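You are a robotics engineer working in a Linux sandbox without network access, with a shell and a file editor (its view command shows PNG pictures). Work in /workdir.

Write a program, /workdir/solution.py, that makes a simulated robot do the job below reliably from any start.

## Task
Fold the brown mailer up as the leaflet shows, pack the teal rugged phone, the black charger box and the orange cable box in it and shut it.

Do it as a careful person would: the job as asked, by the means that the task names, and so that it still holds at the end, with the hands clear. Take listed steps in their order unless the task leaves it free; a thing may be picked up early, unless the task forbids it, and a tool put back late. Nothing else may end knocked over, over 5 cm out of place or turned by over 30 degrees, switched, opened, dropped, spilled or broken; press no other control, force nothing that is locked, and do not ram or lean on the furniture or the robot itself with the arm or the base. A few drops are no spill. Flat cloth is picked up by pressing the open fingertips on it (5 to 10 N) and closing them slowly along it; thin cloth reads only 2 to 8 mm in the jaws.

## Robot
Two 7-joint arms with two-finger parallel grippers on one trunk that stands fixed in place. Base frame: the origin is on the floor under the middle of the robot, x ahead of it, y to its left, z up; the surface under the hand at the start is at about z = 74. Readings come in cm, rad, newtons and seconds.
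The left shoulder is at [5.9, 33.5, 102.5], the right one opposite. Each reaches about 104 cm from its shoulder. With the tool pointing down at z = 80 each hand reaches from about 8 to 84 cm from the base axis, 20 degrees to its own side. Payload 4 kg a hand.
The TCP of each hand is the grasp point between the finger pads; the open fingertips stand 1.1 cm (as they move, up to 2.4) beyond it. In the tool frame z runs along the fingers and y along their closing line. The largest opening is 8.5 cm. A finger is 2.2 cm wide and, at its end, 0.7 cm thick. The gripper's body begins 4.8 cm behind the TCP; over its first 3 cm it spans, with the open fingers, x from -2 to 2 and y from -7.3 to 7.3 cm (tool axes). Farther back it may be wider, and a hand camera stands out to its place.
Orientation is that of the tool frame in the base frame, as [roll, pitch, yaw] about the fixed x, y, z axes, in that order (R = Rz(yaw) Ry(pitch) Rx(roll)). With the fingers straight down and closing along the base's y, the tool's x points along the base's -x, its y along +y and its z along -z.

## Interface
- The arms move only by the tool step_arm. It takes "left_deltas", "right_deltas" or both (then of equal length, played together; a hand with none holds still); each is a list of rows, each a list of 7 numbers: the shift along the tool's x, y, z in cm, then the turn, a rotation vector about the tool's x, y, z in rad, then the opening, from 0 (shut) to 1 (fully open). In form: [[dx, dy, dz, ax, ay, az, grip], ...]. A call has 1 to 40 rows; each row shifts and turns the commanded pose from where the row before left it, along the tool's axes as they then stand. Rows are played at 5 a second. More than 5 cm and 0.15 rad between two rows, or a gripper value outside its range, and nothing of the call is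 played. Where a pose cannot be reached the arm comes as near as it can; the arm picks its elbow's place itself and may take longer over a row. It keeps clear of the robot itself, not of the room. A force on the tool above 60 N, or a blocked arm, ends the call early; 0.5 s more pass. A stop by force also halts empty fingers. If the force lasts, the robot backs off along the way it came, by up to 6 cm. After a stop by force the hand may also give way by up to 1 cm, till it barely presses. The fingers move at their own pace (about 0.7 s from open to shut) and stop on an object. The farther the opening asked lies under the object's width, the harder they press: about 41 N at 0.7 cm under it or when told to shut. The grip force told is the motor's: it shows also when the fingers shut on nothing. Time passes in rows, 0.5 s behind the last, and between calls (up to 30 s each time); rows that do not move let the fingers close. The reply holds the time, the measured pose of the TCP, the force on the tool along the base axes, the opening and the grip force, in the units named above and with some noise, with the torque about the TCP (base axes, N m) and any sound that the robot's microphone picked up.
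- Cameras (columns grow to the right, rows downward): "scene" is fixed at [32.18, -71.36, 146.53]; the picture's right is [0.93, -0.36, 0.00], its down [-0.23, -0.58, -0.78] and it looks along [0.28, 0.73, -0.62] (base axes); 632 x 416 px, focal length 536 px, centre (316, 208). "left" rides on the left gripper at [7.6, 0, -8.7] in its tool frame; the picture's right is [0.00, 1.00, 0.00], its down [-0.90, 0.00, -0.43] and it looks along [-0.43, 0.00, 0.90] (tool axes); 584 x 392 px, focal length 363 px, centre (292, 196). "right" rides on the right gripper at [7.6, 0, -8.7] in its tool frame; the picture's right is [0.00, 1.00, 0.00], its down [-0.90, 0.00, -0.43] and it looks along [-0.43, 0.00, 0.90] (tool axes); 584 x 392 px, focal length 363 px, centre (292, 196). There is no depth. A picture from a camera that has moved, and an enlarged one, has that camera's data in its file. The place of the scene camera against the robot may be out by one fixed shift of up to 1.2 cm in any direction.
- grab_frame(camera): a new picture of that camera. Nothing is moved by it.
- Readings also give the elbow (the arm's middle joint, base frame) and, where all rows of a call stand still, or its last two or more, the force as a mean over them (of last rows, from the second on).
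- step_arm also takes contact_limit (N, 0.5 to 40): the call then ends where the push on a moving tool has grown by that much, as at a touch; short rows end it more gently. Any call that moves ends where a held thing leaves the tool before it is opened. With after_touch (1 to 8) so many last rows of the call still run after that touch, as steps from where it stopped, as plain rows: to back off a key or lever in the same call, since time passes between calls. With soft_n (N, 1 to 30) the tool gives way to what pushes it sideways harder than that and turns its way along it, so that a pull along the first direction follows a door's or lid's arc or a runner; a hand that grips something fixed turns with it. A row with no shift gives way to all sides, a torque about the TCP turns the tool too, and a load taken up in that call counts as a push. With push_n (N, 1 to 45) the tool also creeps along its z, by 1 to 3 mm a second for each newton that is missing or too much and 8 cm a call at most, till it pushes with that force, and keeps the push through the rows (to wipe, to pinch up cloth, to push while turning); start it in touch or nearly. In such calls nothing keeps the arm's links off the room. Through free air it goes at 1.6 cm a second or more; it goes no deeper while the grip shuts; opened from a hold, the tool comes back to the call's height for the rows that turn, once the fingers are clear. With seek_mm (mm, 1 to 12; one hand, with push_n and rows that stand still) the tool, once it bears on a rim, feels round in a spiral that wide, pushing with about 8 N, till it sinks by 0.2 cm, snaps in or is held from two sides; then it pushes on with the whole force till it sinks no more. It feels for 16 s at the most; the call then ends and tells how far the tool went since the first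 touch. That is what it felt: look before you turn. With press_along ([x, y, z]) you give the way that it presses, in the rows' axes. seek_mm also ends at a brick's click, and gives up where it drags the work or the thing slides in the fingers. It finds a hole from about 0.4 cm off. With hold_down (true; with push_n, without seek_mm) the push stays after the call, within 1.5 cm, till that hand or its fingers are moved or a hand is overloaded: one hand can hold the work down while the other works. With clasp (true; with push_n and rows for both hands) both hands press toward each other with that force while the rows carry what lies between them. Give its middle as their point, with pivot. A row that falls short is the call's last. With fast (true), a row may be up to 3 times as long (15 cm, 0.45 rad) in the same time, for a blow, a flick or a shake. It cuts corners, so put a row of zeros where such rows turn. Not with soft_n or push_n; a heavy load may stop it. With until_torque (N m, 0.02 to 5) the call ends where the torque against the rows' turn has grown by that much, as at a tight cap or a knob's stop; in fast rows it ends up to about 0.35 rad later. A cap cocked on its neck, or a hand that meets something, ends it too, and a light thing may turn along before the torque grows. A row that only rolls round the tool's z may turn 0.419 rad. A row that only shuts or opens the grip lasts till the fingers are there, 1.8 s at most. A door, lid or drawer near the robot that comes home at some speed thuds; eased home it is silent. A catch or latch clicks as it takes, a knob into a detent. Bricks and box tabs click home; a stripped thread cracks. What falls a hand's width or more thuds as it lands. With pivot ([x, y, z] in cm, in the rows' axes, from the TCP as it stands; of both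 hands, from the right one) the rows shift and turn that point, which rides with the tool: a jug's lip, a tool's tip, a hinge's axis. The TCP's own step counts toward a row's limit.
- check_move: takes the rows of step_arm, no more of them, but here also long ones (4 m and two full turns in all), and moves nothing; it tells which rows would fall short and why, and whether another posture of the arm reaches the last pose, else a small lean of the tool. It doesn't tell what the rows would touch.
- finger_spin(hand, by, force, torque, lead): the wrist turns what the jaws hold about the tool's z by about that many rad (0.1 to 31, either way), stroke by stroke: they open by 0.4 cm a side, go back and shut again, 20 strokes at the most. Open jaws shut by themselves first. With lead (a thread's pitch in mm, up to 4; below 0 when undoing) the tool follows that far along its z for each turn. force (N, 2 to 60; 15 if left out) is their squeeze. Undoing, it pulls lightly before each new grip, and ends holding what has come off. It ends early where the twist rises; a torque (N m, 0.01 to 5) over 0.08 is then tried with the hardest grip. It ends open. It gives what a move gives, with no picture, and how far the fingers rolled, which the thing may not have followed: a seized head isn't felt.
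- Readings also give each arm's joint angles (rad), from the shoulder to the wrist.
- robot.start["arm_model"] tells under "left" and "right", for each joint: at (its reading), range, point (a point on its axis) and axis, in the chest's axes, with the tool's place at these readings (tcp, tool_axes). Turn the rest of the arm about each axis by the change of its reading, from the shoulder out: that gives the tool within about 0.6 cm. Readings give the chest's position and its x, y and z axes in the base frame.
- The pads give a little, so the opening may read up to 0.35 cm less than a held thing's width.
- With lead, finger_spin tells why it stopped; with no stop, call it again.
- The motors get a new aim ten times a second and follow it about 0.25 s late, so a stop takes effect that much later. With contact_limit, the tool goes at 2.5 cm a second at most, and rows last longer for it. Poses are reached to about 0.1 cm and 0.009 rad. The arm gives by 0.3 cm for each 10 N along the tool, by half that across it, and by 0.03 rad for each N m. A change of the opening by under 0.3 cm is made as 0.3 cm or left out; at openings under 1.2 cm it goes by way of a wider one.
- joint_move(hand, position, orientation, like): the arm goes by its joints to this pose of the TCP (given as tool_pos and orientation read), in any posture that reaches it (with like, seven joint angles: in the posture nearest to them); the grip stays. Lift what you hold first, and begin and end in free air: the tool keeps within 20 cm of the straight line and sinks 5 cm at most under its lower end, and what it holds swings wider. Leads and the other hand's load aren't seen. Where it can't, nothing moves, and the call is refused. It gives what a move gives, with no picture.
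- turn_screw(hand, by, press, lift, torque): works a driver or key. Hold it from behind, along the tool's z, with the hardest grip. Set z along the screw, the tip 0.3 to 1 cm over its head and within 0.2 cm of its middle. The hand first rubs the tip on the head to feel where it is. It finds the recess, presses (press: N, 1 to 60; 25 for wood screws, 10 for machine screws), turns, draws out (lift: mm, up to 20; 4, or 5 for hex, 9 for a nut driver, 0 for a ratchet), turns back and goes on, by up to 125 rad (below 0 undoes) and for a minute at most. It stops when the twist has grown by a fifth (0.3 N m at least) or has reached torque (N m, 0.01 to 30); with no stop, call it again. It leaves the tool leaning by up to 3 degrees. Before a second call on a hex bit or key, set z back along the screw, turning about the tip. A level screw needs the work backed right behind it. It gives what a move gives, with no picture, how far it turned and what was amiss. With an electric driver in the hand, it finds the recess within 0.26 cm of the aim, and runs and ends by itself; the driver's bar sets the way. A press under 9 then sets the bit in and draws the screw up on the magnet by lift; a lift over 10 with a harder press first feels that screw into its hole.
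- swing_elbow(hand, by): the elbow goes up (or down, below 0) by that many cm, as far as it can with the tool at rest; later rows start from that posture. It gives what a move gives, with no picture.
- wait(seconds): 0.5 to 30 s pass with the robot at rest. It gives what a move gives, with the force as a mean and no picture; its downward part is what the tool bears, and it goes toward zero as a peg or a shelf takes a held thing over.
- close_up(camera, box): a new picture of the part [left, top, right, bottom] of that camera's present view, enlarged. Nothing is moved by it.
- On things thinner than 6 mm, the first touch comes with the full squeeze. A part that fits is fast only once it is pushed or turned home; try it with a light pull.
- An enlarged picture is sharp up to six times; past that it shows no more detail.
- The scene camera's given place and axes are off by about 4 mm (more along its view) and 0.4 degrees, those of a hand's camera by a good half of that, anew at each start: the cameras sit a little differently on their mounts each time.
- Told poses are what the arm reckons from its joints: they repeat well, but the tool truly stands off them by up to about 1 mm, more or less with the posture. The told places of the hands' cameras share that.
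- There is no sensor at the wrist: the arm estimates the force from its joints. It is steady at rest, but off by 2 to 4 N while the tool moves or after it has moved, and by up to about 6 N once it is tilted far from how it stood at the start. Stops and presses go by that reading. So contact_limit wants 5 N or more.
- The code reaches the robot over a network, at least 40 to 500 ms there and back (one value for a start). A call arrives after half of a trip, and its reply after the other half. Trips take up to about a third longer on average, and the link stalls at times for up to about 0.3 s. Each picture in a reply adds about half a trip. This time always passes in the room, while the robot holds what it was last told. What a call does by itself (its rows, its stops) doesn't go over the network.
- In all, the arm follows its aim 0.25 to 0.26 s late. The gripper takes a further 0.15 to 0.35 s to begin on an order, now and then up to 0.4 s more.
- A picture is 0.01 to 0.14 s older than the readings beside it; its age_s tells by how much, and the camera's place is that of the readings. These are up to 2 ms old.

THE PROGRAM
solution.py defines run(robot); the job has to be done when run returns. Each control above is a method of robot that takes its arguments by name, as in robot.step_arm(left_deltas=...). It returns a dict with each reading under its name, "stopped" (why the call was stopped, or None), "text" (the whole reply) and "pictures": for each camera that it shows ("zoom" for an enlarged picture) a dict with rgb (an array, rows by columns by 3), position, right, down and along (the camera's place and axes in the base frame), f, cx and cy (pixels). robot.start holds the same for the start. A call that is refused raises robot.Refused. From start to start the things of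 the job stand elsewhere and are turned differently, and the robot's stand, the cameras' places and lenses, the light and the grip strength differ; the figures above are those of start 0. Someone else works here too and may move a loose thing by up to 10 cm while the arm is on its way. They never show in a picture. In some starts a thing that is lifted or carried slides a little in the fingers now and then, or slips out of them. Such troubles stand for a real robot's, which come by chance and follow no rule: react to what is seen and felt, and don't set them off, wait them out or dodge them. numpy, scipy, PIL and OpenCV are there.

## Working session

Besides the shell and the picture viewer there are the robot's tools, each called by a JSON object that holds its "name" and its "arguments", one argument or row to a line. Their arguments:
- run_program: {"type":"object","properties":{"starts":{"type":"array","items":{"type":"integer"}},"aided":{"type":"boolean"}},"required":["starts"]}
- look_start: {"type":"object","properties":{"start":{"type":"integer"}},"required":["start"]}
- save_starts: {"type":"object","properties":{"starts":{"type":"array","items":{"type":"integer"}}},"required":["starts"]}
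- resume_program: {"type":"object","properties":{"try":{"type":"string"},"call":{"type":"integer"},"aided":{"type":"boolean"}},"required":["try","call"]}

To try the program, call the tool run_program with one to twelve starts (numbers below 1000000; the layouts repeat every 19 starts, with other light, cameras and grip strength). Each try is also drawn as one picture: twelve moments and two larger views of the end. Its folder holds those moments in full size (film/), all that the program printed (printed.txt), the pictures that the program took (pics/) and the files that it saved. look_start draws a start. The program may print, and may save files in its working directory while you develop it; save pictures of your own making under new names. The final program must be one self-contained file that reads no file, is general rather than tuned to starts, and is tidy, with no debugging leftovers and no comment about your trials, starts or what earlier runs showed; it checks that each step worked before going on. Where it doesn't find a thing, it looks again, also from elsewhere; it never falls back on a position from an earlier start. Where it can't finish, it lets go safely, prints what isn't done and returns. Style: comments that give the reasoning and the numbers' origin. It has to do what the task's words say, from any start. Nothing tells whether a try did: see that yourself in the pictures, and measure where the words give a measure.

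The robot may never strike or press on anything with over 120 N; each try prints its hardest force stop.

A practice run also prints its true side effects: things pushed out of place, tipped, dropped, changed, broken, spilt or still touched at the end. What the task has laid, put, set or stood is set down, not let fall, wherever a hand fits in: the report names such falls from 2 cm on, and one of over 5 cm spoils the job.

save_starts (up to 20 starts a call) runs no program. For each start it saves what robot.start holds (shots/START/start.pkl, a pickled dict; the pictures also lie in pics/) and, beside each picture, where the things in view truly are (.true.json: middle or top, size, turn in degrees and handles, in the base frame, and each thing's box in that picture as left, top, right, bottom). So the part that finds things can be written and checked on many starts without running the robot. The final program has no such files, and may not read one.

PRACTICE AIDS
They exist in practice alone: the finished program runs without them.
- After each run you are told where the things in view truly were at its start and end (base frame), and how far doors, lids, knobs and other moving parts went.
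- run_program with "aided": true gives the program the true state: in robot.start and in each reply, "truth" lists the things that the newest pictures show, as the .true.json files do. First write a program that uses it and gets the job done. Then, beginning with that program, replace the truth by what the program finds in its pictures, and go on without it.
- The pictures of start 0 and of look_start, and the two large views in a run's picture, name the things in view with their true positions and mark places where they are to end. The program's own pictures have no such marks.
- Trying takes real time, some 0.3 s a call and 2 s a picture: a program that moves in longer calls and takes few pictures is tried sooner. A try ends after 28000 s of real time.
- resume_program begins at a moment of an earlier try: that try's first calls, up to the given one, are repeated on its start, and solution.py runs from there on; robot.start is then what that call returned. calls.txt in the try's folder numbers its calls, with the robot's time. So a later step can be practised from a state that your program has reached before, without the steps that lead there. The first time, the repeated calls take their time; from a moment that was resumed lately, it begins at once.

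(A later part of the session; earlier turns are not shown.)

```bash
cd /workdir && cat src/b_vision.py
```

```text
# ------------------------------------------------------------------------------------- pictures

WRIST = 30.9  # behind the TCP, from the arm's model


def shoulder(side):
    return vec(5.9, -33.5 * side, 102.5)


def tool_pose(read, hand):
    return vec(*read[f'{hand}_tool_pos']), Rotation.from_euler('xyz', read[f'{hand}_orientation']).as_matrix()


def robot_balls(read):
    """Balls (x, y, z, radius) that cover both arms, to tell which pixels the robot hides."""
    balls = []
    for s, hand in NAME.items():
        p, R = tool_pose(read, hand)
        half = read[f'{hand}_gripper_width'] / 2
        tool = [(0, k * (half + y), z, r) for k in (-1, 1)
                for y, z, r in ((0.4, 1.3, 1.5), (0.4, -0.3, 1.5), (1.5, -2.5, 2.4))]
        tool += [(0, k * 4.3, -6, 3.4) for k in (-1, 1)] + [(0, 0, -z, 5) for z in range(10, 31, 4)]
        tool += [(7.6, 0, -8.7, 2.6), (4.5, 0, -17, 5.5), (-4.5, 0, -13.5, 3.8)]
        balls += [(*(p + R @ ball[:3]), ball[3]) for ball in tool]
        # The links are about 9 cm thick.
        joints = [shoulder(s), vec(*read[f'{hand}_elbow']), p - WRIST * R[:, 2]]
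        balls += [(*q, 6.5) for a, b in zip(joints, joints[1:]) for q in np.linspace(a, b, 10)]
    return np.array(balls)


class View:
    """One picture, sorted into colours, with the camera's place."""

    def __init__(self, camera, picture, read, error):
        self.camera, self.error = camera, error
        self.position = np.asarray(picture['position'], float)
        self.axes = np.array([picture[k] for k in ('right', 'down', 'along')], float)
        self.f, self.centre = picture['f'], vec(picture['cx'], picture['cy']) - 0.5
        rgb = np.asarray(picture['rgb'], np.float32)
        self.size = rgb.shape[1::-1]
        v, u = np.mgrid[2:self.size[1]:4, 2:self.size[0]:4]
        rays = np.dstack([u - self.centre[0], v - self.centre[1], np.full(u.shape, self.f)]) @ self.axes
        rays /= np.linalg.norm(rays, axis=2, keepdims=True)
        balls = robot_balls(read)
        offsets = balls[:, :3] - self.position
        tangents = (offsets ** 2).sum(1) - balls[:, 3] ** 2
        hidden = (rays @ offsets[tangents > 0].T > np.sqrt(tangents[tangents > 0])).any(2)
        self.open = cv2.resize(np.float32(~hidden), self.size, interpolation=cv2.INTER_NEAREST)

        # The grey table is the white reference, which takes out the light and the colour cast.
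        spots = self.position + rays * ((TABLE - self.position[2]) / np.minimum(rays[..., 2:], -1e-3))
        sample = rgb[v, u]
        grey = (np.ptp(sample, axis=2) < 0.2 * sample.max(2)) & (sample.max(2) > 50)
        table = grey & ~hidden & (abs(spots[..., 0] - 53) < 17) & (abs(spots[..., 1]) < 45)
        white = np.median(sample[table if table.sum() > 100 else grey], axis=0) if grey.any() else vec(160, 160, 160)
        rgb = rgb / np.float32(white)
        self.light = rgb.mean(2)
        # Warmth reads 0 on the table, 0.14 on the card, 0.3 or more on orange and -0.3 on teal, in sun
        # or shade; greenness tells teal (0.1) from blue (0). The 0.1 keeps grain from passing for colour.
        red, green, blue = np.moveaxis(rgb / (rgb.sum(2, keepdims=True) + 0.1), 2, 0)
        warmth = red - blue
        black = ramp(self.light, 0.5, 0.28) * ramp(warmth, 0.1, 0.05) * ramp(rgb[..., 1] - rgb[..., 0], 0.08, 0.05)
        self.colours = {
            'brown': ramp(warmth, 0.03, 0.11),
            'teal': ramp(warmth, -0.08, -0.16) * ramp(green - (red + blue) / 2, 0.015, 0.05),
            'orange': self.unlabelled(ramp(warmth, 0.19, 0.28)), 'black': self.unlabelled(black)}
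        # The glossy boxes pale under the lamps and cast soft shadows, so their edges go by contrast alone.
        self.contrasts = {**self.colours, 'orange': self.unlabelled(ramp(warmth, 0.04, 0.13)),
                          'black': self.unlabelled(2 * np.log(1.3 / np.clip(self.light + 0.1, 0, 1.3)))}

    def unlabelled(self, colour):
        """Fill in the print and the barcodes, which are under 2.2 cm wide."""
        distance = (self.position[2] - TABLE) / max(0.5, -self.axes[2, 2])
        size = 2 * int(1.1 * self.f / distance) + 1
        filled = cv2.morphologyEx(colour * self.open, cv2.MORPH_CLOSE, np.ones((size, size), np.uint8))
        return np.maximum(colour, filled)

    def project(self, points, error=None):
        """Pixels and depths. An error holds the camera's shift and turn in its own axes."""
        error = self.error if error is None else error
        d = ((points - self.position) @ self.axes.T - error[:3]) @ cv2.Rodrigues(np.radians(error[3:6]))[0]
        depth = np.maximum(d[..., 2], 1.0)
        return self.centre + self.f * d[..., :2] / depth[..., None], depth

    def at(self, image, pixels):
        """The image's values at these pixels; 0 beyond its border."""
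        flat = np.float32(pixels).reshape(-1, 1, 2)
        parts = [cv2.remap(image, flat[i:i + 30000], None, cv2.INTER_LINEAR) for i in range(0, len(flat), 30000)]
        return np.concatenate(parts).reshape(pixels.shape[:-1])

    def silhouette(self, solids, scale=1.0):
        image = np.zeros((int(self.size[1] * scale), int(self.size[0] * scale)), np.uint8)
        for pixels, depth in map(self.project, solids):
            if depth.min() > 2:
                cv2.fillConvexPoly(image, cv2.convexHull(np.int32(((pixels + 0.5) * scale - 0.5) * 16)), 1, shift=4)
        return image

    def without(self, solids):
        """The same view with these solids, and 2 px round them, counted as hidden."""
        view = copy(self)
        view.open = self.open * (1 - cv2.dilate(self.silhouette(solids), np.ones((5, 5), np.uint8)))
        return view

    def outline(self, shape, state, reach):
        """Pair the model's outline with the colour edges within `reach` cm of it.

        Returns the edge points' numbers, their outward normals and the pixels found, and how
        many points were in plain view."""
        pixels, depth = self.project(shape.edges(state))
        way = self.project(shape.edges(state, 0.05))[0] - pixels
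        normal = way[:, ::-1] * (1, -1) / (np.linalg.norm(way, axis=1, keepdims=True) + 1e-9)
        drawn = np.float32(self.silhouette(shape.solids(state), 2))

        def covered(step):
            return self.at(drawn, (pixels + step * normal) * 2 + 0.5) > 0.5

        normal[covered(2)] *= -1
        seen = np.minimum(self.at(self.open, pixels - 4 * normal), self.at(self.open, pixels + 4 * normal)) > 0.9
        keep = np.flatnonzero(seen & covered(-2) & ~covered(0.8) & ~covered(3) & ~covered(6))
        if len(keep) < 5:
            return keep[:0], normal[:0], pixels[:0], 0
        span = max(3.0, reach * self.f / np.median(depth[keep]))
        steps = np.arange(-span - 2, span + 2, 0.5)
        line = pixels[keep, None] + steps[:, None] * normal[keep, None]
        # Look for a drop from the colour (2 px inside) to none (2 px outside); prefer near ones.
        drop = cv2.filter2D(self.at(self.contrasts[shape.colour], line), -1, vec(1, 1, 1, 1, 0, -1, -1, -1, -1)[None] / 4)
        drop *= cv2.erode(self.at(self.open, line), np.ones((1, 9), np.uint8))
        drop /= np.maximum(1, cv2.dilate(drop, np.ones((1, 13), np.uint8)))
        best = (drop - 0.2 * (steps / span) ** 2).argmax(1)
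        rows = np.flatnonzero(drop[np.arange(len(keep)), best] > 0.45)
        return keep[rows], normal[keep[rows]], line[rows, best[rows]], len(keep)


# -------------------------------------------------------------------------------------- fitting

# How far the cameras may be off (shift, turn), as the robot's description gives it, and how far
# blur may move a colour edge outward or inward.
CAMERA_SPREAD = {'scene': vec(0.9, 0.9, 1.0, 0.4, 0.4, 0.4, 0.08), 'left': vec(*[0.25] * 6, 0.08),
                 'right': vec(*[0.25] * 6, 0.08)}


def fit(views, shape, start, creases=(), reaches=(1.5, 0.7, 0.35), calibrate=False):
    """Refine a state on the outline in all views. With `calibrate`, the cameras' errors too.

    Returns the state and the share of the visible outline that agrees with it."""
    keys = ['x', 'y', 'yaw', *creases]
    cameras = {view.camera: view.error for view in views} if calibrate else {}
    prior = np.concatenate([[start.get(k, 0) for k in keys], np.zeros(7 * len(cameras))])
    spread = np.concatenate([[3, 3, 15], [8] * len(creases), *[CAMERA_SPREAD[c] for c in cameras]])
    values = np.concatenate([prior[:len(keys)], *cameras.values()])

    def state_of(values):
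        return {**start, **dict(zip(keys, values))}

    def misses(values):
        points = shape.edges(state_of(values))
        errors = dict(zip(cameras, values[len(keys):].reshape(-1, 7)))
        result = []
        for view, (index, normal, found, _) in zip(views, pairs):
            error = errors.get(view.camera, view.error)
            pixels, depth = view.project(points[index], error)
            result.append(((pixels - found) * normal).sum(1) * depth / view.f + error[6])
        return np.concatenate(result)

    def residuals(values):
        # Cauchy loss, so that false edges pull little. Neighbouring points share their errors,
        # so each is trusted to 0.25 cm only, though they scatter by less than 0.1.
        miss = misses(values) / scale
        return np.concatenate([np.sign(miss) * np.sqrt(np.log1p(miss ** 2)) * scale / 0.25, (values - prior) / spread])

    for reach in reaches:
        pairs = [view.outline(shape, state_of(values), reach) for view in views]
        scale = reach / 3
        values = least_squares(residuals, values, method='lm', x_scale=spread, max_nfev=12 * len(values)).x
        for error, new in zip(cameras.values(), values[len(keys):].reshape(-1, 7)):
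            error[:] = new
    return state_of(values), (abs(misses(values)) < 0.25).sum() / max(40, sum(pair[3] for pair in pairs))


def best_match(views, shape, states):
    """The state whose silhouette covers the most of the colour and the least of anything else.

    The first one wins where the pictures tell them apart by less than 2 cm2."""
    scores = 2.0 * (np.arange(len(states)) == 0)
    gains = [cv2.resize((2 * view.colours[shape.colour] - 1) * view.open, None, fx=0.5, fy=0.5,
                        interpolation=cv2.INTER_AREA) for view in views]
    for i, state in enumerate(states):
        solids = shape.solids(state)
        for view, gain in zip(views, gains):
            pixel = 2 * view.project(solids[0][0])[1] / view.f
            scores[i] += (view.silhouette(solids, 0.5) * gain).sum() * pixel ** 2
    return states[int(scores.argmax())]


def coloured_share(views, shape, state):
    """How much of the shape shows its colour, in the view that has the most of it."""
    areas = [view.silhouette(shape.solids(state)) * view.open for view in views]
    return max((area * view.colours[shape.colour]).sum() / max(100, area.sum()) for view, area in zip(views, areas))


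def plan_view(views, colour, xs, ys, height):
    """A map of the colour on a level plane, the mean of the views that see each spot, and their number."""
    spots = np.dstack([*np.meshgrid(xs, ys), np.full((len(ys), len(xs)), TABLE + height)])
    total, count = np.zeros((2, len(ys), len(xs)), np.float32)
    for view in views:
        pixels = view.project(spots)[0]
        seen = view.at(view.open, pixels)
        total += seen * view.at(view.light if colour == 'light' else view.colours[colour], pixels)
        count += seen
    return total / np.maximum(count, 1e-3), count


def search_mailer(views, state, count=4):
    """The few places within reach where the mailer, folded as in `state`, lies most fully on brown."""
    solids = MAILER.solids({**state, 'x': 0, 'y': 0, 'yaw': 0})
    points = np.vstack([0.7 * s[:len(s) // 2] + 0.3 * s.mean(0) for s in solids] + [s.mean(0) for s in solids])
    # Whatever is seen of it has to be brown; a place that no camera sees earns nothing.
    gains = [(view.colours['brown'] - 0.75) * view.open for view in views]

    def best(xs, ys, yaw):
        shifts = np.stack([*np.meshgrid(xs, ys), np.zeros((len(ys), len(xs)))], -1).reshape(-1, 1, 3)
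        spots = points @ turn(Z, yaw).T + shifts
        scores = sum(view.at(gain, view.project(spots)[0]).sum(1) for view, gain in zip(views, gains))
        return scores.max(), *shifts[scores.argmax(), 0, :2], yaw

    near = np.linspace(-2, 2, 5)
    rough = [best(np.arange(24, 72, 2.5), np.arange(-28, 29, 2.5), yaw) for yaw in range(-180, 180, 8)]
    places = []
    for _, x, y, yaw in sorted((best(x + near, y + near, yaw) for _, x, y, yaw in rough), reverse=True):
        if all(abs(wrap(yaw - place['yaw'])) > 25 for place in places):
            places.append({**state, 'x': x, 'y': y, 'yaw': yaw})
    return places[:count]


def search_item(views, item, edge, count=5):
    """The few places on the table with the item's colour over its footprint and none round it."""
    xs, ys = np.arange(edge - 2, edge + 56, 0.5), np.arange(-60, 60, 0.5)
    colour, seen = plan_view(views, item.colour, xs, ys, item.height)
    seen = np.minimum(seen, 1)
    grid = np.stack(np.meshgrid(*[np.arange(-10, 10.1, 0.5)] * 2), -1)

    def mean(area, unseen):
        # A hidden spot counts half as much as a seen one, and as `unseen`.
        area, weight = np.float32(area), 0.5 + 0.5 * seen
        return cv2.filter2D(colour * seen + unseen * 0.5 * (1 - seen), -1, area) / cv2.filter2D(weight, -1, area)

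    scores = []
    for yaw in range(0, 180, 10):
        beyond = (abs(grid @ turn(Z, yaw)[:2, :2]) - (item.width / 2, item.length / 2)).max(-1)
        # The phone is teal only round its screen: the rim is what counts.
        scores.append(mean((beyond < 0) & (beyond > -1), 0) - 2 * mean((beyond > 1.2) & (beyond < 3), 0.1))
    scores, places = np.array(scores), []
    for _ in range(count):
        k, j, i = np.unravel_index(scores.argmax(), scores.shape)
        places.append({'x': xs[i], 'y': ys[j], 'yaw': 10 * k})
        scores[:, max(0, j - 10):j + 10, max(0, i - 10):i + 10] = -9
    return places


def find_table_edge(views, x_inside):
    """The table's near edge as (x at y = 0, slope in degrees): the first long step from light to
    dark on the way from `x_inside` towards the robot."""
    xs, ys = np.arange(8, x_inside, 0.25), np.arange(-40, 40, 1.0)
    light, count = plan_view(views, 'light', xs, ys, 0)
    light[count < 0.5] = np.nan
    step = np.nan_to_num(light[:, 4:] - light[:, :-4])
    slopes = np.arange(-6, 6.1, 0.5)
    scores = np.array([np.median([np.roll(row, int(round(y * np.tan(np.radians(slope)) / 0.25)))
                                  for y, row in zip(ys, step)], axis=0) for slope in slopes])
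    strong = np.flatnonzero(scores.max(0) > 0.1)
    if not len(strong):
        return None
    scores[:, :max(0, strong[-1] - 8)] = 0
    k, i = np.unravel_index(cv2.blur(scores, (3, 3)).argmax(), scores.shape)
    return xs[i + 2], slopes[k]
```

```bash
cd /workdir && cat src/c_motion.py
```

```text
# --------------------------------------------------------------------------------------- motion

OPENING = 8.5
# Joint angles, the same for both arms, with the elbow up and every joint far from its limits.
EASY_POSTURE = [-0.72, 0.46, -0.65, 1.65, -0.23, 1.18, -1.37]


def tip_reach(grip):
    """How far the fingertips stand beyond the TCP: they swing on 5.75 cm links, from 1.1 open to 2.4 shut."""
    return np.sqrt(5.75 ** 2 - (grip * OPENING / 2 - 0.57) ** 2) - 3.3


def aim(fingers, camera):
    """Tool axes with the fingers along one direction and the camera's side towards the other."""
    z = unit(fingers)
    x = unit(camera - z * (z @ camera))
    return np.column_stack([x, np.cross(z, x), z])


class Pose(NamedTuple):
    p: np.ndarray
    R: np.ndarray
    grip: float

    def shifted(self, by):
        return self._replace(p=self.p + by)

    def drawn_back(self, distance):
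        return self.shifted(-distance * self.R[:, 2])


class Frame:
    """A thing's own axes, for writing poses in."""

    def __init__(self, state):
        self.origin, self.R = vec(state['x'], state['y'], TABLE), turn(Z, state['yaw'])

    def tip(self, point, R, grip=0.0):
        """The pose with the middle of the fingertips at `point`."""
        return Pose(self.origin + self.R @ (point - R[:, 2] * tip_reach(grip)), self.R @ R, grip)

    def pad(self, point, R, grip, side):
        """The pose with the lower edge of one pad at `point`: that of the finger towards `side`."""
        return self.tip(point - R[:, 1] * np.sign(R[:, 1] @ side) * grip * OPENING / 2, R, grip)

    def local(self, point):
        return self.R.T @ (point - self.origin)


class Crease:
    """A crease through `point`; unbent, its panel runs along `flat` and its inner face looks along `inner`."""

    def __init__(self, point, flat, inner=Z):
        self.point, self.flat, self.inner = np.asarray(point, float), np.asarray(flat, float), inner

    def along(self, angle):
        return self.flat * np.cos(np.radians(angle)) + self.inner * np.sin(np.radians(angle))

    def normal(self, angle):
        return self.along(angle + 90)

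    def at(self, angle, radius, out=CARD / 2):
        """A point on the panel's outer face, or `out` from its mid-plane."""
        return self.point + radius * self.along(angle) - out * self.normal(angle)

    def next(self, angle, length):
        """The crease at the panel's far end."""
        return Crease(self.at(angle, length, 0), self.along(angle), self.normal(angle))


class Link:
    """The robot, with its latest readings and what its microphone has heard."""

    def __init__(self, robot):
        self.robot, self.read, self.heard = robot, robot.start, ''

    def call(self, control, **arguments):
        try:
            reply = getattr(self.robot, control)(**arguments)
        except self.robot.Refused as refusal:
            raise Snag(f'{control} was refused: {refusal}')
        if 'left_tool_pos' in reply:
            self.read = reply
        self.heard += reply.get('heard') or ''
        return reply


class Hand:
    def __init__(self, link, side):
        self.link, self.side, self.name = link, side, NAME[side]
        self.pose = Pose(*tool_pose(link.read, self.name), min(1.0, self.width / OPENING))
        self.shoulder = shoulder(side)
        self.load = None  # the item it carries

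    @property
    def width(self):
        return self.link.read[f'{self.name}_gripper_width']

    @property
    def force(self):
        return vec(*self.link.read[f'{self.name}_ft_force'])

    @property
    def tip(self):
        p, R = tool_pose(self.link.read, self.name)
        return p + R[:, 2] * tip_reach(min(1.0, self.width / OPENING))

    def sync(self):
        """Take the measured pose as the commanded one; exact only where nothing presses on the tool."""
        self.pose = Pose(*tool_pose(self.link.read, self.name), self.pose.grip)

    def rows(self, poses):
        """This hand's argument to step_arm, with a row for each pose."""
        rows = [[*a.R.T @ (b.p - a.p), *Rotation.from_matrix(a.R.T @ b.R).as_rotvec(), b.grip]
                for a, b in zip([self.pose, *poses], poses)]
        return {f'{self.name}_deltas': np.array(rows).tolist()}

    def play(self, poses, **options):
        reply = self.link.call('step_arm', **self.rows(poses), **options)
        self.pose = poses[-1]
        if reply['stopped'] or 'push_n' in options:
            self.sync()
        return reply['stopped']

    def move(self, *goals, step=4.5, hold=0.0, **options):
        """Go through the poses on straight lines, `step` cm a row at most, and stay `hold` seconds.

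        Returns whether a contact_limit ended the move."""
        poses = []
        for a, b in zip([self.pose, *goals], goals):
            spin = Rotation.from_matrix(a.R.T @ b.R).as_rotvec()
            n = int(max(np.linalg.norm(b.p - a.p) / step, np.linalg.norm(spin) / 0.14) - 1e-6) + 1
            poses += [Pose(a.p + (b.p - a.p) * t, a.R @ Rotation.from_rotvec(spin * t).as_matrix(), b.grip)
                      for t in np.arange(1, n + 1) / n]
        poses += poses[-1:] * round(5 * hold)
        for _ in range(len(poses) // 40 + 4):
            rows, poses = poses[:40], poses[40:]
            stopped = self.play(rows, **options)
            if self.load and self.width < self.load.width - 0.5:
                item, self.load = self.load, None
                raise Snag(f'the {item.name} slipped out')
            if stopped and 'left the tool' in stopped:
                # Card that brushes both pads counts as held. Go on from the nearest row.
                nearest = int(np.argmin([np.linalg.norm(row.p - self.pose.p) for row in rows]))
                poses = rows[nearest:] + poses
            elif stopped and 'contact_limit' in options:
                return True
            elif stopped:
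                raise Snag(f'the {self.name} hand was stopped: {stopped}')
            if not poses:
                break
        # The arm gives about 1 cm under the hardest push used here.
        if np.linalg.norm(tool_pose(self.link.read, self.name)[0] - goals[-1].p) > 2.0:
            self.sync()
            raise Snag(f'the {self.name} hand fell short')
        return False

    def travel(self, *goals):
        """Like move, for long ways through free air: the wrist rolls the way that never points
        the camera at the shoulder, where the last joint has its stop."""
        poses = []
        for a, b in zip([self.pose, *goals], goals):
            (lean_a, heading_a), (lean_b, heading_b) = self.attitude(a), self.attitude(b)
            n = int((abs(heading_b - heading_a) + np.degrees(np.linalg.norm(lean_b - lean_a))) / 7.5
                    + np.linalg.norm(b.p - a.p) / 6) + 1
            for t in np.arange(1, n + 1) / n:
                upright = aim(-Z, turn(Z, heading_a + t * (heading_b - heading_a)) @ X)
                lean = Rotation.from_rotvec(lean_a + t * (lean_b - lean_a)).as_matrix()
                poses.append(Pose(a.p + t * (b.p - a.p), lean @ upright, b.grip))
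        self.move(*poses, step=4.9, hold=0.2)
        self.sync()

    def away(self, point):
        """The heading from the shoulder to a point."""
        x, y, _ = point - self.shoulder
        return np.degrees(np.arctan2(y, x))

    def within_reach(self, pose):
        """The pose, leant about the fingertips until the wrist is 26 to 71 cm from the shoulder (the
        arm spans 24 to 73). It pitches rather than rolls, which keeps the pads upright."""
        reach = tip_reach(pose.grip)
        tip = pose.p + reach * pose.R[:, 2]

        def cost(lean):
            span = np.linalg.norm(tip - (reach + WRIST) * leant(*lean)[:, 2] - self.shoulder)
            return abs(lean[0]) + 3 * abs(lean[1]) + 30 * max(0, 26 - span, span - 71)

        def leant(pitch, roll):
            return pose.R @ turn(Y, pitch) @ turn(X, roll)

        R = leant(*min(((pitch, roll) for pitch in range(-24, 11, 2) for roll in range(-4, 5, 2)), key=cost))
        return Pose(tip - reach * R[:, 2], R, pose.grip)

    def attitude(self, pose):
        """The tool's lean from straight down, and the camera's heading with that lean taken out."""
        axis = np.cross(-Z, pose.R[:, 2])
        lean = axis / (np.linalg.norm(axis) + 1e-12) * np.arctan2(np.linalg.norm(axis), -pose.R[2, 2])
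        x = Rotation.from_rotvec(-lean).apply(pose.R[:, 0])
        return lean, wrap(np.degrees(np.arctan2(x[1], x[0])), self.away(pose.p))

    def grip(self, grip, hold=0.6):
        self.move(self.pose._replace(grip=grip), hold=hold)

    def pinch(self):
        """Shut the fingers on one layer of card."""
        self.grip(0.0)
        if not 0.15 < self.width < 0.7:
            raise Snag(f'the {self.name} hand did not get hold of the card')

    def lower(self, depth, limit=6.0, step=0.25):
        """Go down gently until something is touched; tell whether it was."""
        return self.move(self.pose.shifted(-depth * Z), step=step, contact_limit=limit)

    def press(self, force, seconds=0.6, along=-Z, **options):
        stopped = self.play([self.pose] * round(5 * seconds), push_n=force,
                            press_along=(self.pose.R.T @ along).tolist(), **options)
        if stopped:
            raise Snag(f'the {self.name} hand was stopped: {stopped}')

    def lift_off(self, way):
        """End a press. The commanded pose has crept up to 2 cm into the work, so it is taken anew in the air."""
        self.play([self.pose.shifted(way * t) for t in (0.25, 0.5, 0.75, 1)])
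        self.sync()

    def hold_down(self, force):
        """Keep pressing after the call. The arm yields away from its shoulder, which would drag the
        work along with a quarter of the force; pressing that much inward makes up for it."""
        self.press(force, along=unit(-Z - 0.25 * turn(Z, self.away(self.pose.p)) @ X), hold_down=True)

    def jump(self, pose):
        """Go by the joints into the easy posture: rows let the elbow and wrist drift, this resets them."""
        self.link.call('joint_move', hand=self.name, position=pose.p.tolist(),
                       orientation=Rotation.from_matrix(pose.R).as_euler('xyz').tolist(), like=EASY_POSTURE)
        self.sync()
```

```bash
cd /workdir && sed -n 1,430p src/d_job.py
```

```text
# ------------------------------------------------------------------------------- the work bench

MIDDLE = 5.0  # the flat blank fits a circle of 25 cm radius about this Y


def choices(name, *angles):
    return [{name: angle} for angle in angles]


class Bench:
    """What is known of the things on the table, and the skills that all steps share."""

    def __init__(self, robot):
        self.link = Link(robot)
        self.hands = {s: Hand(self.link, s) for s in NAME}
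        self.errors = {camera: np.zeros(7) for camera in CAMERA_SPREAD}
        self.state = {'x': 48.0, 'y': 0.0, 'yaw': -90.0}  # the middle of the reach, until the mailer is found
        self.scene, self.views, self.edge = None, [], None
        self.items = {}       # the states of the items on the table
        self.packed = []
        self.holder = None    # the side of the hand that presses the mailer down
        self.parked = set()   # the sides whose hands are at their watch posts

    @property
    def box(self):
        return Frame(self.state)

    @property
    def worker(self):
        """The free hand's side; of two, that whose shoulder is farther off, as a near wrist has no room."""
        return -self.holder if self.holder else RIGHT if self.state['y'] > -1 else LEFT

    def angle(self, crease):
        return self.state.get(crease, 0.0)

    def use(self, side):
        """The hand of that side, about to leave its watch post."""
        self.parked.discard(side)
        return self.hands[side]

    # ---- looking

    def view(self, camera):
        return View(camera, self.link.call('grab_frame', camera=camera)['pictures'][camera],
                    self.link.read, self.errors[camera])

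    def close_view(self, point, span=70):
        """A close-up of the scene camera, `span` cm wide round a point."""
        (u, v), depth = self.scene.project(point)
        width, height = self.scene.size
        zoom = min(1.0, span * self.scene.f / depth / width)
        w, h = width * zoom / 2, height * zoom / 2
        u, v = np.clip(u, w, width - w), np.clip(v, h, height - h)
        reply = self.link.call('close_up', camera='scene', box=[int(u - w), int(v - h), int(u + w), int(v + h)])
        return View('scene', reply['pictures']['zoom'], self.link.read, self.errors['scene'])

    def watch_pose(self, side, dx=0.0):
        """Beside the mailer and 26 cm up, looking in at it from where the arm is out of the other's way."""
        p = vec(np.clip(self.state['x'], 40, 56) + dx, np.clip(self.state['y'], -10, 10) - 30 * side, TABLE + 26)
        return Pose(p, aim(vec(0, 0.53 * side, -1), -side * Y), 1.0)

    def park(self, side):
        if side not in self.parked:
            hand = self.hands[side]
            try:
                hand.jump(self.watch_pose(side))
            except Snag:
                hand.travel(self.watch_pose(side))
            if hand.pose.grip < 1:
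                hand.grip(1.0, hold=0)
            self.parked.add(side)

    def look(self, *guesses, around=False):
        """Find the mailer anew. Each guess is a list of crease settings, of which the best is taken.

        With `around`, or if need be, the free hands also look from further forward and back."""
        for offsets in ((-14, 14), (-7, 7)) if around else ((), (-14, 14)):
            self.views = []
            for side in self.parked:
                for dx in (*offsets, 0):
                    if offsets:
                        self.hands[side].travel(self.watch_pose(side, dx))
                    self.views.append(self.view(NAME[side]))
            self.views.append(self.close_view(self.box.origin + 4 * Z))
            state, agreed = self.explain(self.state, guesses)
            if agreed < 0.75:
                # Someone may have moved it, but will not have turned it round.
                starts = [start for start in search_mailer(self.views, self.state)
                          if abs(wrap(start['yaw'] - self.state['yaw'])) < 75]
                for other, share in (self.explain(start, guesses) for start in starts):
                    if share > agreed + 0.05:
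                        state, agreed = other, share
            if agreed > 0.55:
                break
        if agreed < 0.4:
            raise GiveUp('the mailer is not to be seen as it should be')
        self.state = state

    def explain(self, state, guesses):
        state = fit(self.views, MAILER, state, reaches=(3, 1.5))[0]
        for guess in guesses:
            state = best_match(self.views, MAILER, [{**state, **setting} for setting in guess])
        # A panel that stands up leans a little more or less with every touch; a flat one stays flat.
        loose = [name for name in ('front', 'back', 'flap', 'left wing', 'right wing') if state.get(name)]
        if state.get('left outer') == state.get('right outer') == 90:
            loose = ['lid'] + [name for name in loose if name not in ('front', 'back')]
        return fit(self.views, MAILER, state, loose)

    def survey(self):
        """Find the blank, the table's edge and the items, and learn how the cameras sit."""
        start = self.link.robot.start
        first = [View(camera, start['pictures'][camera], start, self.errors[camera]) for camera in self.errors]
        self.scene = first[0]
        for dx in (3, 13, -6):
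            for side, hand in self.hands.items():
                hand.jump(self.watch_pose(side, dx))
            views = [self.view(camera) for camera in self.errors]
            found = [fit(views, MAILER, state, reaches=(3, 1.5)) for state in search_mailer(views, {})]
            self.state, agreed = max(found, key=lambda result: result[1])
            # The first pictures, from other angles, help unless the blank was moved since.
            before = fit(first, MAILER, self.state, reaches=(3, 1.5))[0]
            still = np.hypot(before['x'] - self.state['x'], before['y'] - self.state['y']) < 1.2
            self.views = views + (first if still else [])
            self.state, agreed = fit(self.views, MAILER, self.state, reaches=(2.5, 1.5, 0.7, 0.35), calibrate=True)
            self.edge = find_table_edge(views, self.box.origin[0] + 5 * self.box.R[0, 1] - 8)
            if agreed > 0.6 and self.edge:
                break
        else:
            raise GiveUp('the flat mailer was not found')
        self.scan(views, [PHONE, CHARGER, CABLE])

    def scan(self, views, items):
        """Search the table for these items, with more and more pictures from 40 cm above it."""
        for x, y in ((26, 34), (26, 18), (18, 46)):
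            for side in self.hands:
                # Shut fingers hide the least.
                p = vec(min(self.edge[0], 32) + x, -y * side, TABLE + 32)
                self.use(side).travel(Pose(p, aim(vec(0, -0.15 * side, -1), -side * Y), 0.0))
                views = [*views, self.view(NAME[side])]
            # The mailer hides what is behind it, and its shady inside would pass for black or orange.
            masked = [view.without(MAILER.solids(self.state)) for view in views]
            for item in items:
                self.items[item] = self.items.get(item) or self.spot_item(masked, item)
            if all(self.items[item] for item in items):
                break
        for side in self.hands:
            self.park(side)

    def spot_item(self, views, item):
        """Where the item lies on the table, or None. The phone's screen is not taken for the black box."""
        starts = search_item(views, item, self.edge[0])
        if item is CHARGER and self.items.get(PHONE):
            starts = [start for start in starts if np.linalg.norm(Frame(start).origin - Frame(self.items[PHONE]).origin) > 4]
        found = [fit(views, item, {**start, 'yaw': start['yaw'] + k}) for start in starts for k in (0, 60, 120)]
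        state, agreed = max(found, key=lambda result: result[1] * (coloured_share(views, item, result[0]) > 0.25))
        return state if agreed > 0.6 and coloured_share(views, item, state) > 0.25 else None

    # ---- holding the mailer down

    def pin(self, side, x, y):
        """Hold the mailer down with one shut fingertip on its floor, and see where it lies then."""
        def in_place():
            return np.linalg.norm(self.box.local(self.hands[side].tip)[:2] - (x, y)) < 1.5

        if self.holder == side and in_place():
            return
        self.unpin()
        hand = self.use(side)
        spot = self.box.tip(vec(x, y, 1.2), aim(vec(-0.38 * side, 0, -1), side * X))
        hand.travel(spot.drawn_back(14).shifted(self.box.R @ vec(10 * side, -2, 3)), spot.drawn_back(10))
        hand.move(spot)
        hand.lower(1.5)
        # 32 N gives about 35 N of friction above and below; lifting an edge takes 10.
        hand.hold_down(32)
        self.holder = side
        self.look()
        if not in_place():
            raise Snag('the mailer was not where the finger came down')

    def unpin(self):
        if self.holder:
            hand, self.holder = self.hands[self.holder], None
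            hand.lift_off(-6 * hand.pose.R[:, 2])
            hand.move(hand.pose.drawn_back(6), hand.pose.drawn_back(10).shifted(self.box.R @ vec(12 * hand.side, -2, 2)))
            self.park(hand.side)

    def clear_hands(self):
        """Set down what is carried, open the fingers a little and take both hands straight back and away."""
        for side in sorted(self.hands, key=lambda s: s == self.holder):
            hand = self.hands[side]
            if side not in self.parked:
                try:
                    hand.sync()
                    if hand.load:
                        hand.load = None
                        hand.lower(12, limit=8, step=0.5)
                    hand.grip(min(1.0, hand.width / OPENING + 0.12))
                    hand.move(hand.pose.drawn_back(7), step=2)
                    hand.move(hand.pose.shifted(max(0, TABLE + 22 - hand.tip[2]) * Z + self.box.R @ vec(8 * side, 0, 0)))
                    self.park(side)
                except Snag as snag:
                    print(f'While clearing the hands: {snag}')
        self.holder = None

    def step(self, name, action, check, tries=4):
        """Do the action until the check finds it done."""
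        for _ in range(tries):
            try:
                action()
            except Snag as snag:
                print(f'{name}: {snag}')
                self.clear_hands()
            if check():
                return
        raise GiveUp(f'{name} did not work')

    # ---- laying the blank square

    def best_place(self, depth):
        """The square place `depth` cm from the table's edge, as central as the items leave room for."""
        edge, slope = self.edge
        swings = abs(wrap(slope - 90 - self.state['yaw'])) > 40

        def cost(state):
            crowding = 0.0
            for item, found in self.items.items():
                if found:
                    x, y, _ = (np.array([Frame(state).local(corner) for corner in item.solids(found)[0]])).T
                    # The side flaps and the finger that lifts them; the ears, the lid and its wings.
                    gap = np.minimum(np.maximum(abs(x) - 25.5, abs(y) - 8), np.maximum(abs(x) - 16, abs(y - 8) - 21))
                    if swings:
                        gap = np.hypot(x, y - MIDDLE) - 25
                    crowding += max(0, 1.5 - gap.min())
            return abs(state['y']) + 5 * crowding

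        return min(({'x': edge + depth - y * np.tan(np.radians(slope)), 'y': y, 'yaw': slope - 90}
                    for y in np.arange(-10, 10.1, 1.0)), key=cost)

    def slide_to(self, goal):
        """Slide the mailer under a fingertip of each hand: the pads grip twice as well as the table."""
        self.unpin()
        # The hands keep to their own sides through a turn of 75 degrees; more takes another stroke.
        angle = np.clip(wrap(goal['yaw'] - self.state['yaw']), -75, 75)
        start, end = (Frame(state).origin + MIDDLE * Frame(state).R[:, 1] for state in (self.state, goal))
        states = []
        for t in np.linspace(0, 1, int(min(36, abs(angle) / 3 + np.linalg.norm(end - start))) + 4):
            # A wide turn is made mostly at the goal, where there is room for it.
            yaw = self.state['yaw'] + angle * t ** (2 if abs(angle) > 40 else 1)
            x, y, _ = start + (end - start) * ramp(t, 0, 0.5 if abs(angle) > 40 else 1) - MIDDLE * turn(Z, yaw)[:, 1]
            states.append({'x': x, 'y': y, 'yaw': yaw})
        # The table rubs at the pressed panel's corners, so only a press on the outermost small
        # panels has the leverage to turn the blank: side flaps, front ears, wings or the lid's flap.
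        spots = [vec(19.5 * s, 0, 0) for s in NAME]
        if not self.angle('front'):
            spots += [vec(x * s, y, 0) for s in NAME for x, y in ((12, -8.5), (11.3, 19), (0, 26))]
        rows = {}
        for side in self.hands:
            hand = self.use(side)
            spot = max(spots, key=lambda spot: -side * (turn(Z, self.state['yaw'] + angle / 2) @ spot)[1])
            # Leaning and turned a little, the shut fingers touch with one corner only, and so can swivel.
            # Near the robot they lean more, which gives the wrist room before the shoulder.
            nearest = min((Frame(state).origin + Frame(state).R @ spot)[0] for state in states)
            R = aim(vec(-0.4 * ramp(nearest, 38, 22), 0.18 * side, -1), vec(0.5, -side, 0))
            path = [Pose(Frame(state).origin + Frame(state).R @ spot - R[:, 2] * tip_reach(0), R, 0.0) for state in states]
            hand.travel(path[0].shifted(vec(0, -5 * side, 16)), path[0].shifted(6 * Z))
            hand.move(path[0].shifted(1.4 * Z))
            hand.lower(1.5)
            # The stop leaves 0.15 cm of air, and the arm gives 0.3 cm for 10 N: this presses with 10 N.
            height = (hand.pose.p - path[0].p)[2] - 0.5
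            rows[side] = [pose.shifted(height * Z) for pose in path]
        self.link.call('step_arm', **self.hands[LEFT].rows(rows[LEFT]), **self.hands[RIGHT].rows(rows[RIGHT]))
        self.state.update(states[-1])
        for side, hand in self.hands.items():
            hand.sync()
            hand.move(hand.pose.shifted(6 * Z), hand.pose.shifted(vec(0, -5 * side, 16)))
        for side in self.hands:
            self.park(side)

    def square_up(self, depth, leeway):
        def there():
            return (abs(self.state['x'] - goal['x']) < leeway and abs(self.state['y'] - goal['y']) < 3
                    and abs(wrap(self.state['yaw'] - goal['yaw'])) < 6)

        def check():
            self.look()
            return there()

        goal = self.best_place(depth)
        if not there():
            self.step('laying the blank square', lambda: self.slide_to(goal), check, 5)


# -------------------------------------------------------------------------------------- the job

WALL_TOP = CARD + OUTER  # the height of a finished side wall
LID_HINGE = Crease((0, FLOOR_Y + 0.04, CARD / 2 + BACK), Y)  # its angles count from the level, like the back wall's


def ear_crease(side, wall_angle, radius=3.0):
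    """A back ear's crease, `radius` cm up the back wall."""
    wall = Crease((EAR_X * side, FLOOR_Y, CARD / 2), Y)
    return Crease(wall.at(wall_angle, radius, 0), side * X, wall.normal(wall_angle)), wall.along(wall_angle)


class Job(Bench):
    """The leaflet's steps. A crease keeps about 0.6 of a bend beyond 12 degrees, and 0.65 if the bend
    is held for some seconds; so each is bent to about 150 degrees to stay at a right angle."""

    def lift_edge(self, hand, crease, length, camera):
        """Raise a flat panel: a pad on the table presses 1 cm into its free edge and lifts it by friction.

        It falls back to 18 degrees, which lets a finger in under it. Returns the tool's axes."""
        R = aim(-Z - 0.12 * crease.flat, camera)

        def pad(angle, radius, height):
            return self.box.pad(crease.point * (1, 1, 0) + radius * crease.along(angle) + height * Z, R, 0.6, crease.flat)

        hand.travel(pad(0, length + 0.8, 9))
        for _ in range(3):
            hand.move(pad(0, length + 0.7, 0.6))
            hand.lower(1.2, limit=5, step=0.2)
            table = 0.6 + (hand.pose.p - pad(0, length, 0.6).p)[2]
            hand.move(pad(0, length - 1, table - 0.12), step=0.6)
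            hand.move(*[pad(a, length - 1, table + 0.6 * np.sin(np.radians(a))) for a in (3, 6, 10, 15, 21, 28, 35, 42)])
            # It pushes back with about 10 N. If it slid off, it now lies a little higher and holds better.
            if hand.force @ self.box.R @ crease.flat > 4:
                break
            hand.move(pad(0, length + 0.8, 3.5))
        else:
            raise Snag('the edge kept sliding off the finger')
        return R

    # ---- front and back walls

    def pin_flat_blank(self):
        """Returns the working hand."""
        # The finger that lifts the front wall needs table 14 cm before the floor's middle; any more
        # margin would be taken from the room behind the lid.
        self.square_up(16, 1.5)
        side = self.worker
        self.pin(-side, -2 * side, 3)
        return self.use(side)

    def fold_front_wall(self):
        hand = self.pin_flat_blank()
        box, s = self.box, hand.side
        # The lift pushes nearly in line with the holder, so that the blank doesn't turn.
        R = self.lift_edge(hand, Crease((3 * s, -FLOOR_Y, CARD / 2), -Y), FRONT, -s * X)
        wall = Crease((7.5 * s, -FLOOR_Y, CARD / 2), -Y)

        def push(angle):
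            # Leaning outward keeps this hand clear of the holder while the wall passes over the floor.
            leant = aim(vec(-s * (0.1 + 0.3 * ramp(angle, 40, 130)), 0.1, -1), -s * X)
            return box.pad(wall.at(angle, 5.8) + leant[:, 2] if angle <= 90 else wall.at(angle, 4.8), leant, 0.6, -Y)

        hand.move(box.pad(vec(3 * s, -12.8, 3.4), R, 0.6, -Y), box.pad(vec(7.5 * s, -12.8, 0.7), R, 0.6, -Y),
                  *map(push, (14, 22, 30, 42, 56, 72, 90, 105, 120, 132, 140, 156)), hold=7)
        hand.move(*map(push, (135, 120, 100, 90)),
                  *[push(90).shifted(box.R @ vec(x * s, y, z)) for x, y, z in ((0, -1, 0), (1, -1, 4), (12, 9, 15))])
        # The ears were bent back against the side flaps meanwhile, and keep some of that.
        self.state.update({'front': 85, 'left front ear': -13, 'right front ear': -13})
        self.park(s)

    def front_wall_stands(self):
        self.look(choices('front', 85, 70, 55, 35, 18, 0))
        return self.angle('front') > 70

    def fold_back_wall(self):
        """The back wall has no free edge, so it is turned by an ear, lid and all."""
        hand = self.pin_flat_blank()
        box, s, out = self.box, hand.side, hand.side * X
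        flat = Crease((EAR_X * s, 8.6, CARD / 2), out)
        R = self.lift_edge(hand, flat, EAR, Y)
        # Leaning towards the lid keeps the hand off the table later on; far out, the arm is too short for much.
        lean = 0.58 - 0.2 * ramp(self.state['x'], 48, 53)

        def axes(wall_angle, ear_angle):
            ear, up = ear_crease(s, wall_angle)
            return aim(-ear.along(ear_angle) - lean * up, up)

        def hold(wall_angle, ear_angle, grip=0.0, depth=2.8, radius=3.0):
            ear = ear_crease(s, wall_angle, radius)[0]
            return box.tip(ear.at(ear_angle, depth, 0), axes(wall_angle, ear_angle), grip)

        leant, ear = axes(0, 75), ear_crease(s, 0)[0]
        hand.move(box.pad(vec(15.6 * s, 8.6, 3), R, 0.5, out), box.pad(vec(15.3 * s, 8.3, 1), leant, 0.5, out),
                  *[box.pad(flat.at(angle, 5) + leant[:, 2], leant, 0.5, out) for angle in (22, 30, 42, 56, 70)],
                  box.pad(ear.at(75, 3.8), leant, 0.3, out), box.pad(ear.at(75, 2.8), leant, 0.2, out))
        hand.move(hold(0, 75), hold=0.4)
        hand.pinch()
        self.unpin()
        # The ear is straightened on the way, which keeps the hand off the table and the lid.
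        hand.move(*[hold(*angles) for angles in ((10, 70), (20, 62), (30, 54), (45, 42), (60, 30), (75, 18), (90, 8),
                                                 (105, -2), (120, -10), (135, -16), (152, -28))], hold=7)
        hand.move(hold(130, -14), hold(115, -6), hold(100, 0), hold(85, 5))
        hand.grip(0.4, hold=0.4)
        hand.move(hold(85, 5, 0.4, depth=8, radius=6), hold(85, 5, 0.4, depth=12, radius=12))
        self.state.update({'back': 85, f'{NAME[s]} back ear': 5, f'{NAME[-s]} back ear': -13})
        self.park(s)

    def back_wall_stands(self):
        self.look(choices('back', 85, 70, 55, 35, 18, 0))
        return self.angle('back') > 70

    # ---- ears and side walls

    def fold_ears(self, side):
        # With the lid up, the mailer can go to 47 cm from the robot, where the wrists have the most room.
        if not self.holder:
            self.square_up(np.clip(48.5 - self.edge[0], 14, 26), 3)
        self.pin(-side, -3 * side, -1)
        hand, box = self.use(side), self.box
        # At the back the hand leans out from under the lid's wing.
        for f, name, fingers in ((1, 'back', vec(-0.65 * side, 0.35, -1)), (-1, 'front', vec(-0.15 * side, 0, -1))):
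            R, ear = aim(fingers, side * X), Crease((EAR_X * side, FLOOR_Y * f, 3.4), side * X, -f * Y)

            def push(angle):
                # Past a right angle the wall gives way outward, by about 1.2 cm at the end.
                point = ear.at(angle, 4) + f * Y * max(0, angle - 100) / 50
                # The corner of the shut fingers touches, not their middle.
                return box.tip(point - R[:, :2] @ ((1.1, 0.75) * np.clip(4 * ear.normal(angle) @ R[:, :2], -1, 1)), R)

            hand.travel(box.tip(vec(19 * side, 6 * f, 9), R))
            # The finger goes wide round the ear's end, which lies up to 2.5 cm out if its wall leans.
            hand.move(box.tip(vec(18 * side, 11.3 * f, 3.4), R), box.tip(vec(13.5 * side, 11.3 * f, 3.4), R),
                      *map(push, (-35, *range(0, 141, 20), 152, 160)), hold=2)
            hand.move(*map(push, (145, 125, 112)), push(112).drawn_back(6))
            self.state[f'{NAME[side]} {name} ear'] = 90
```

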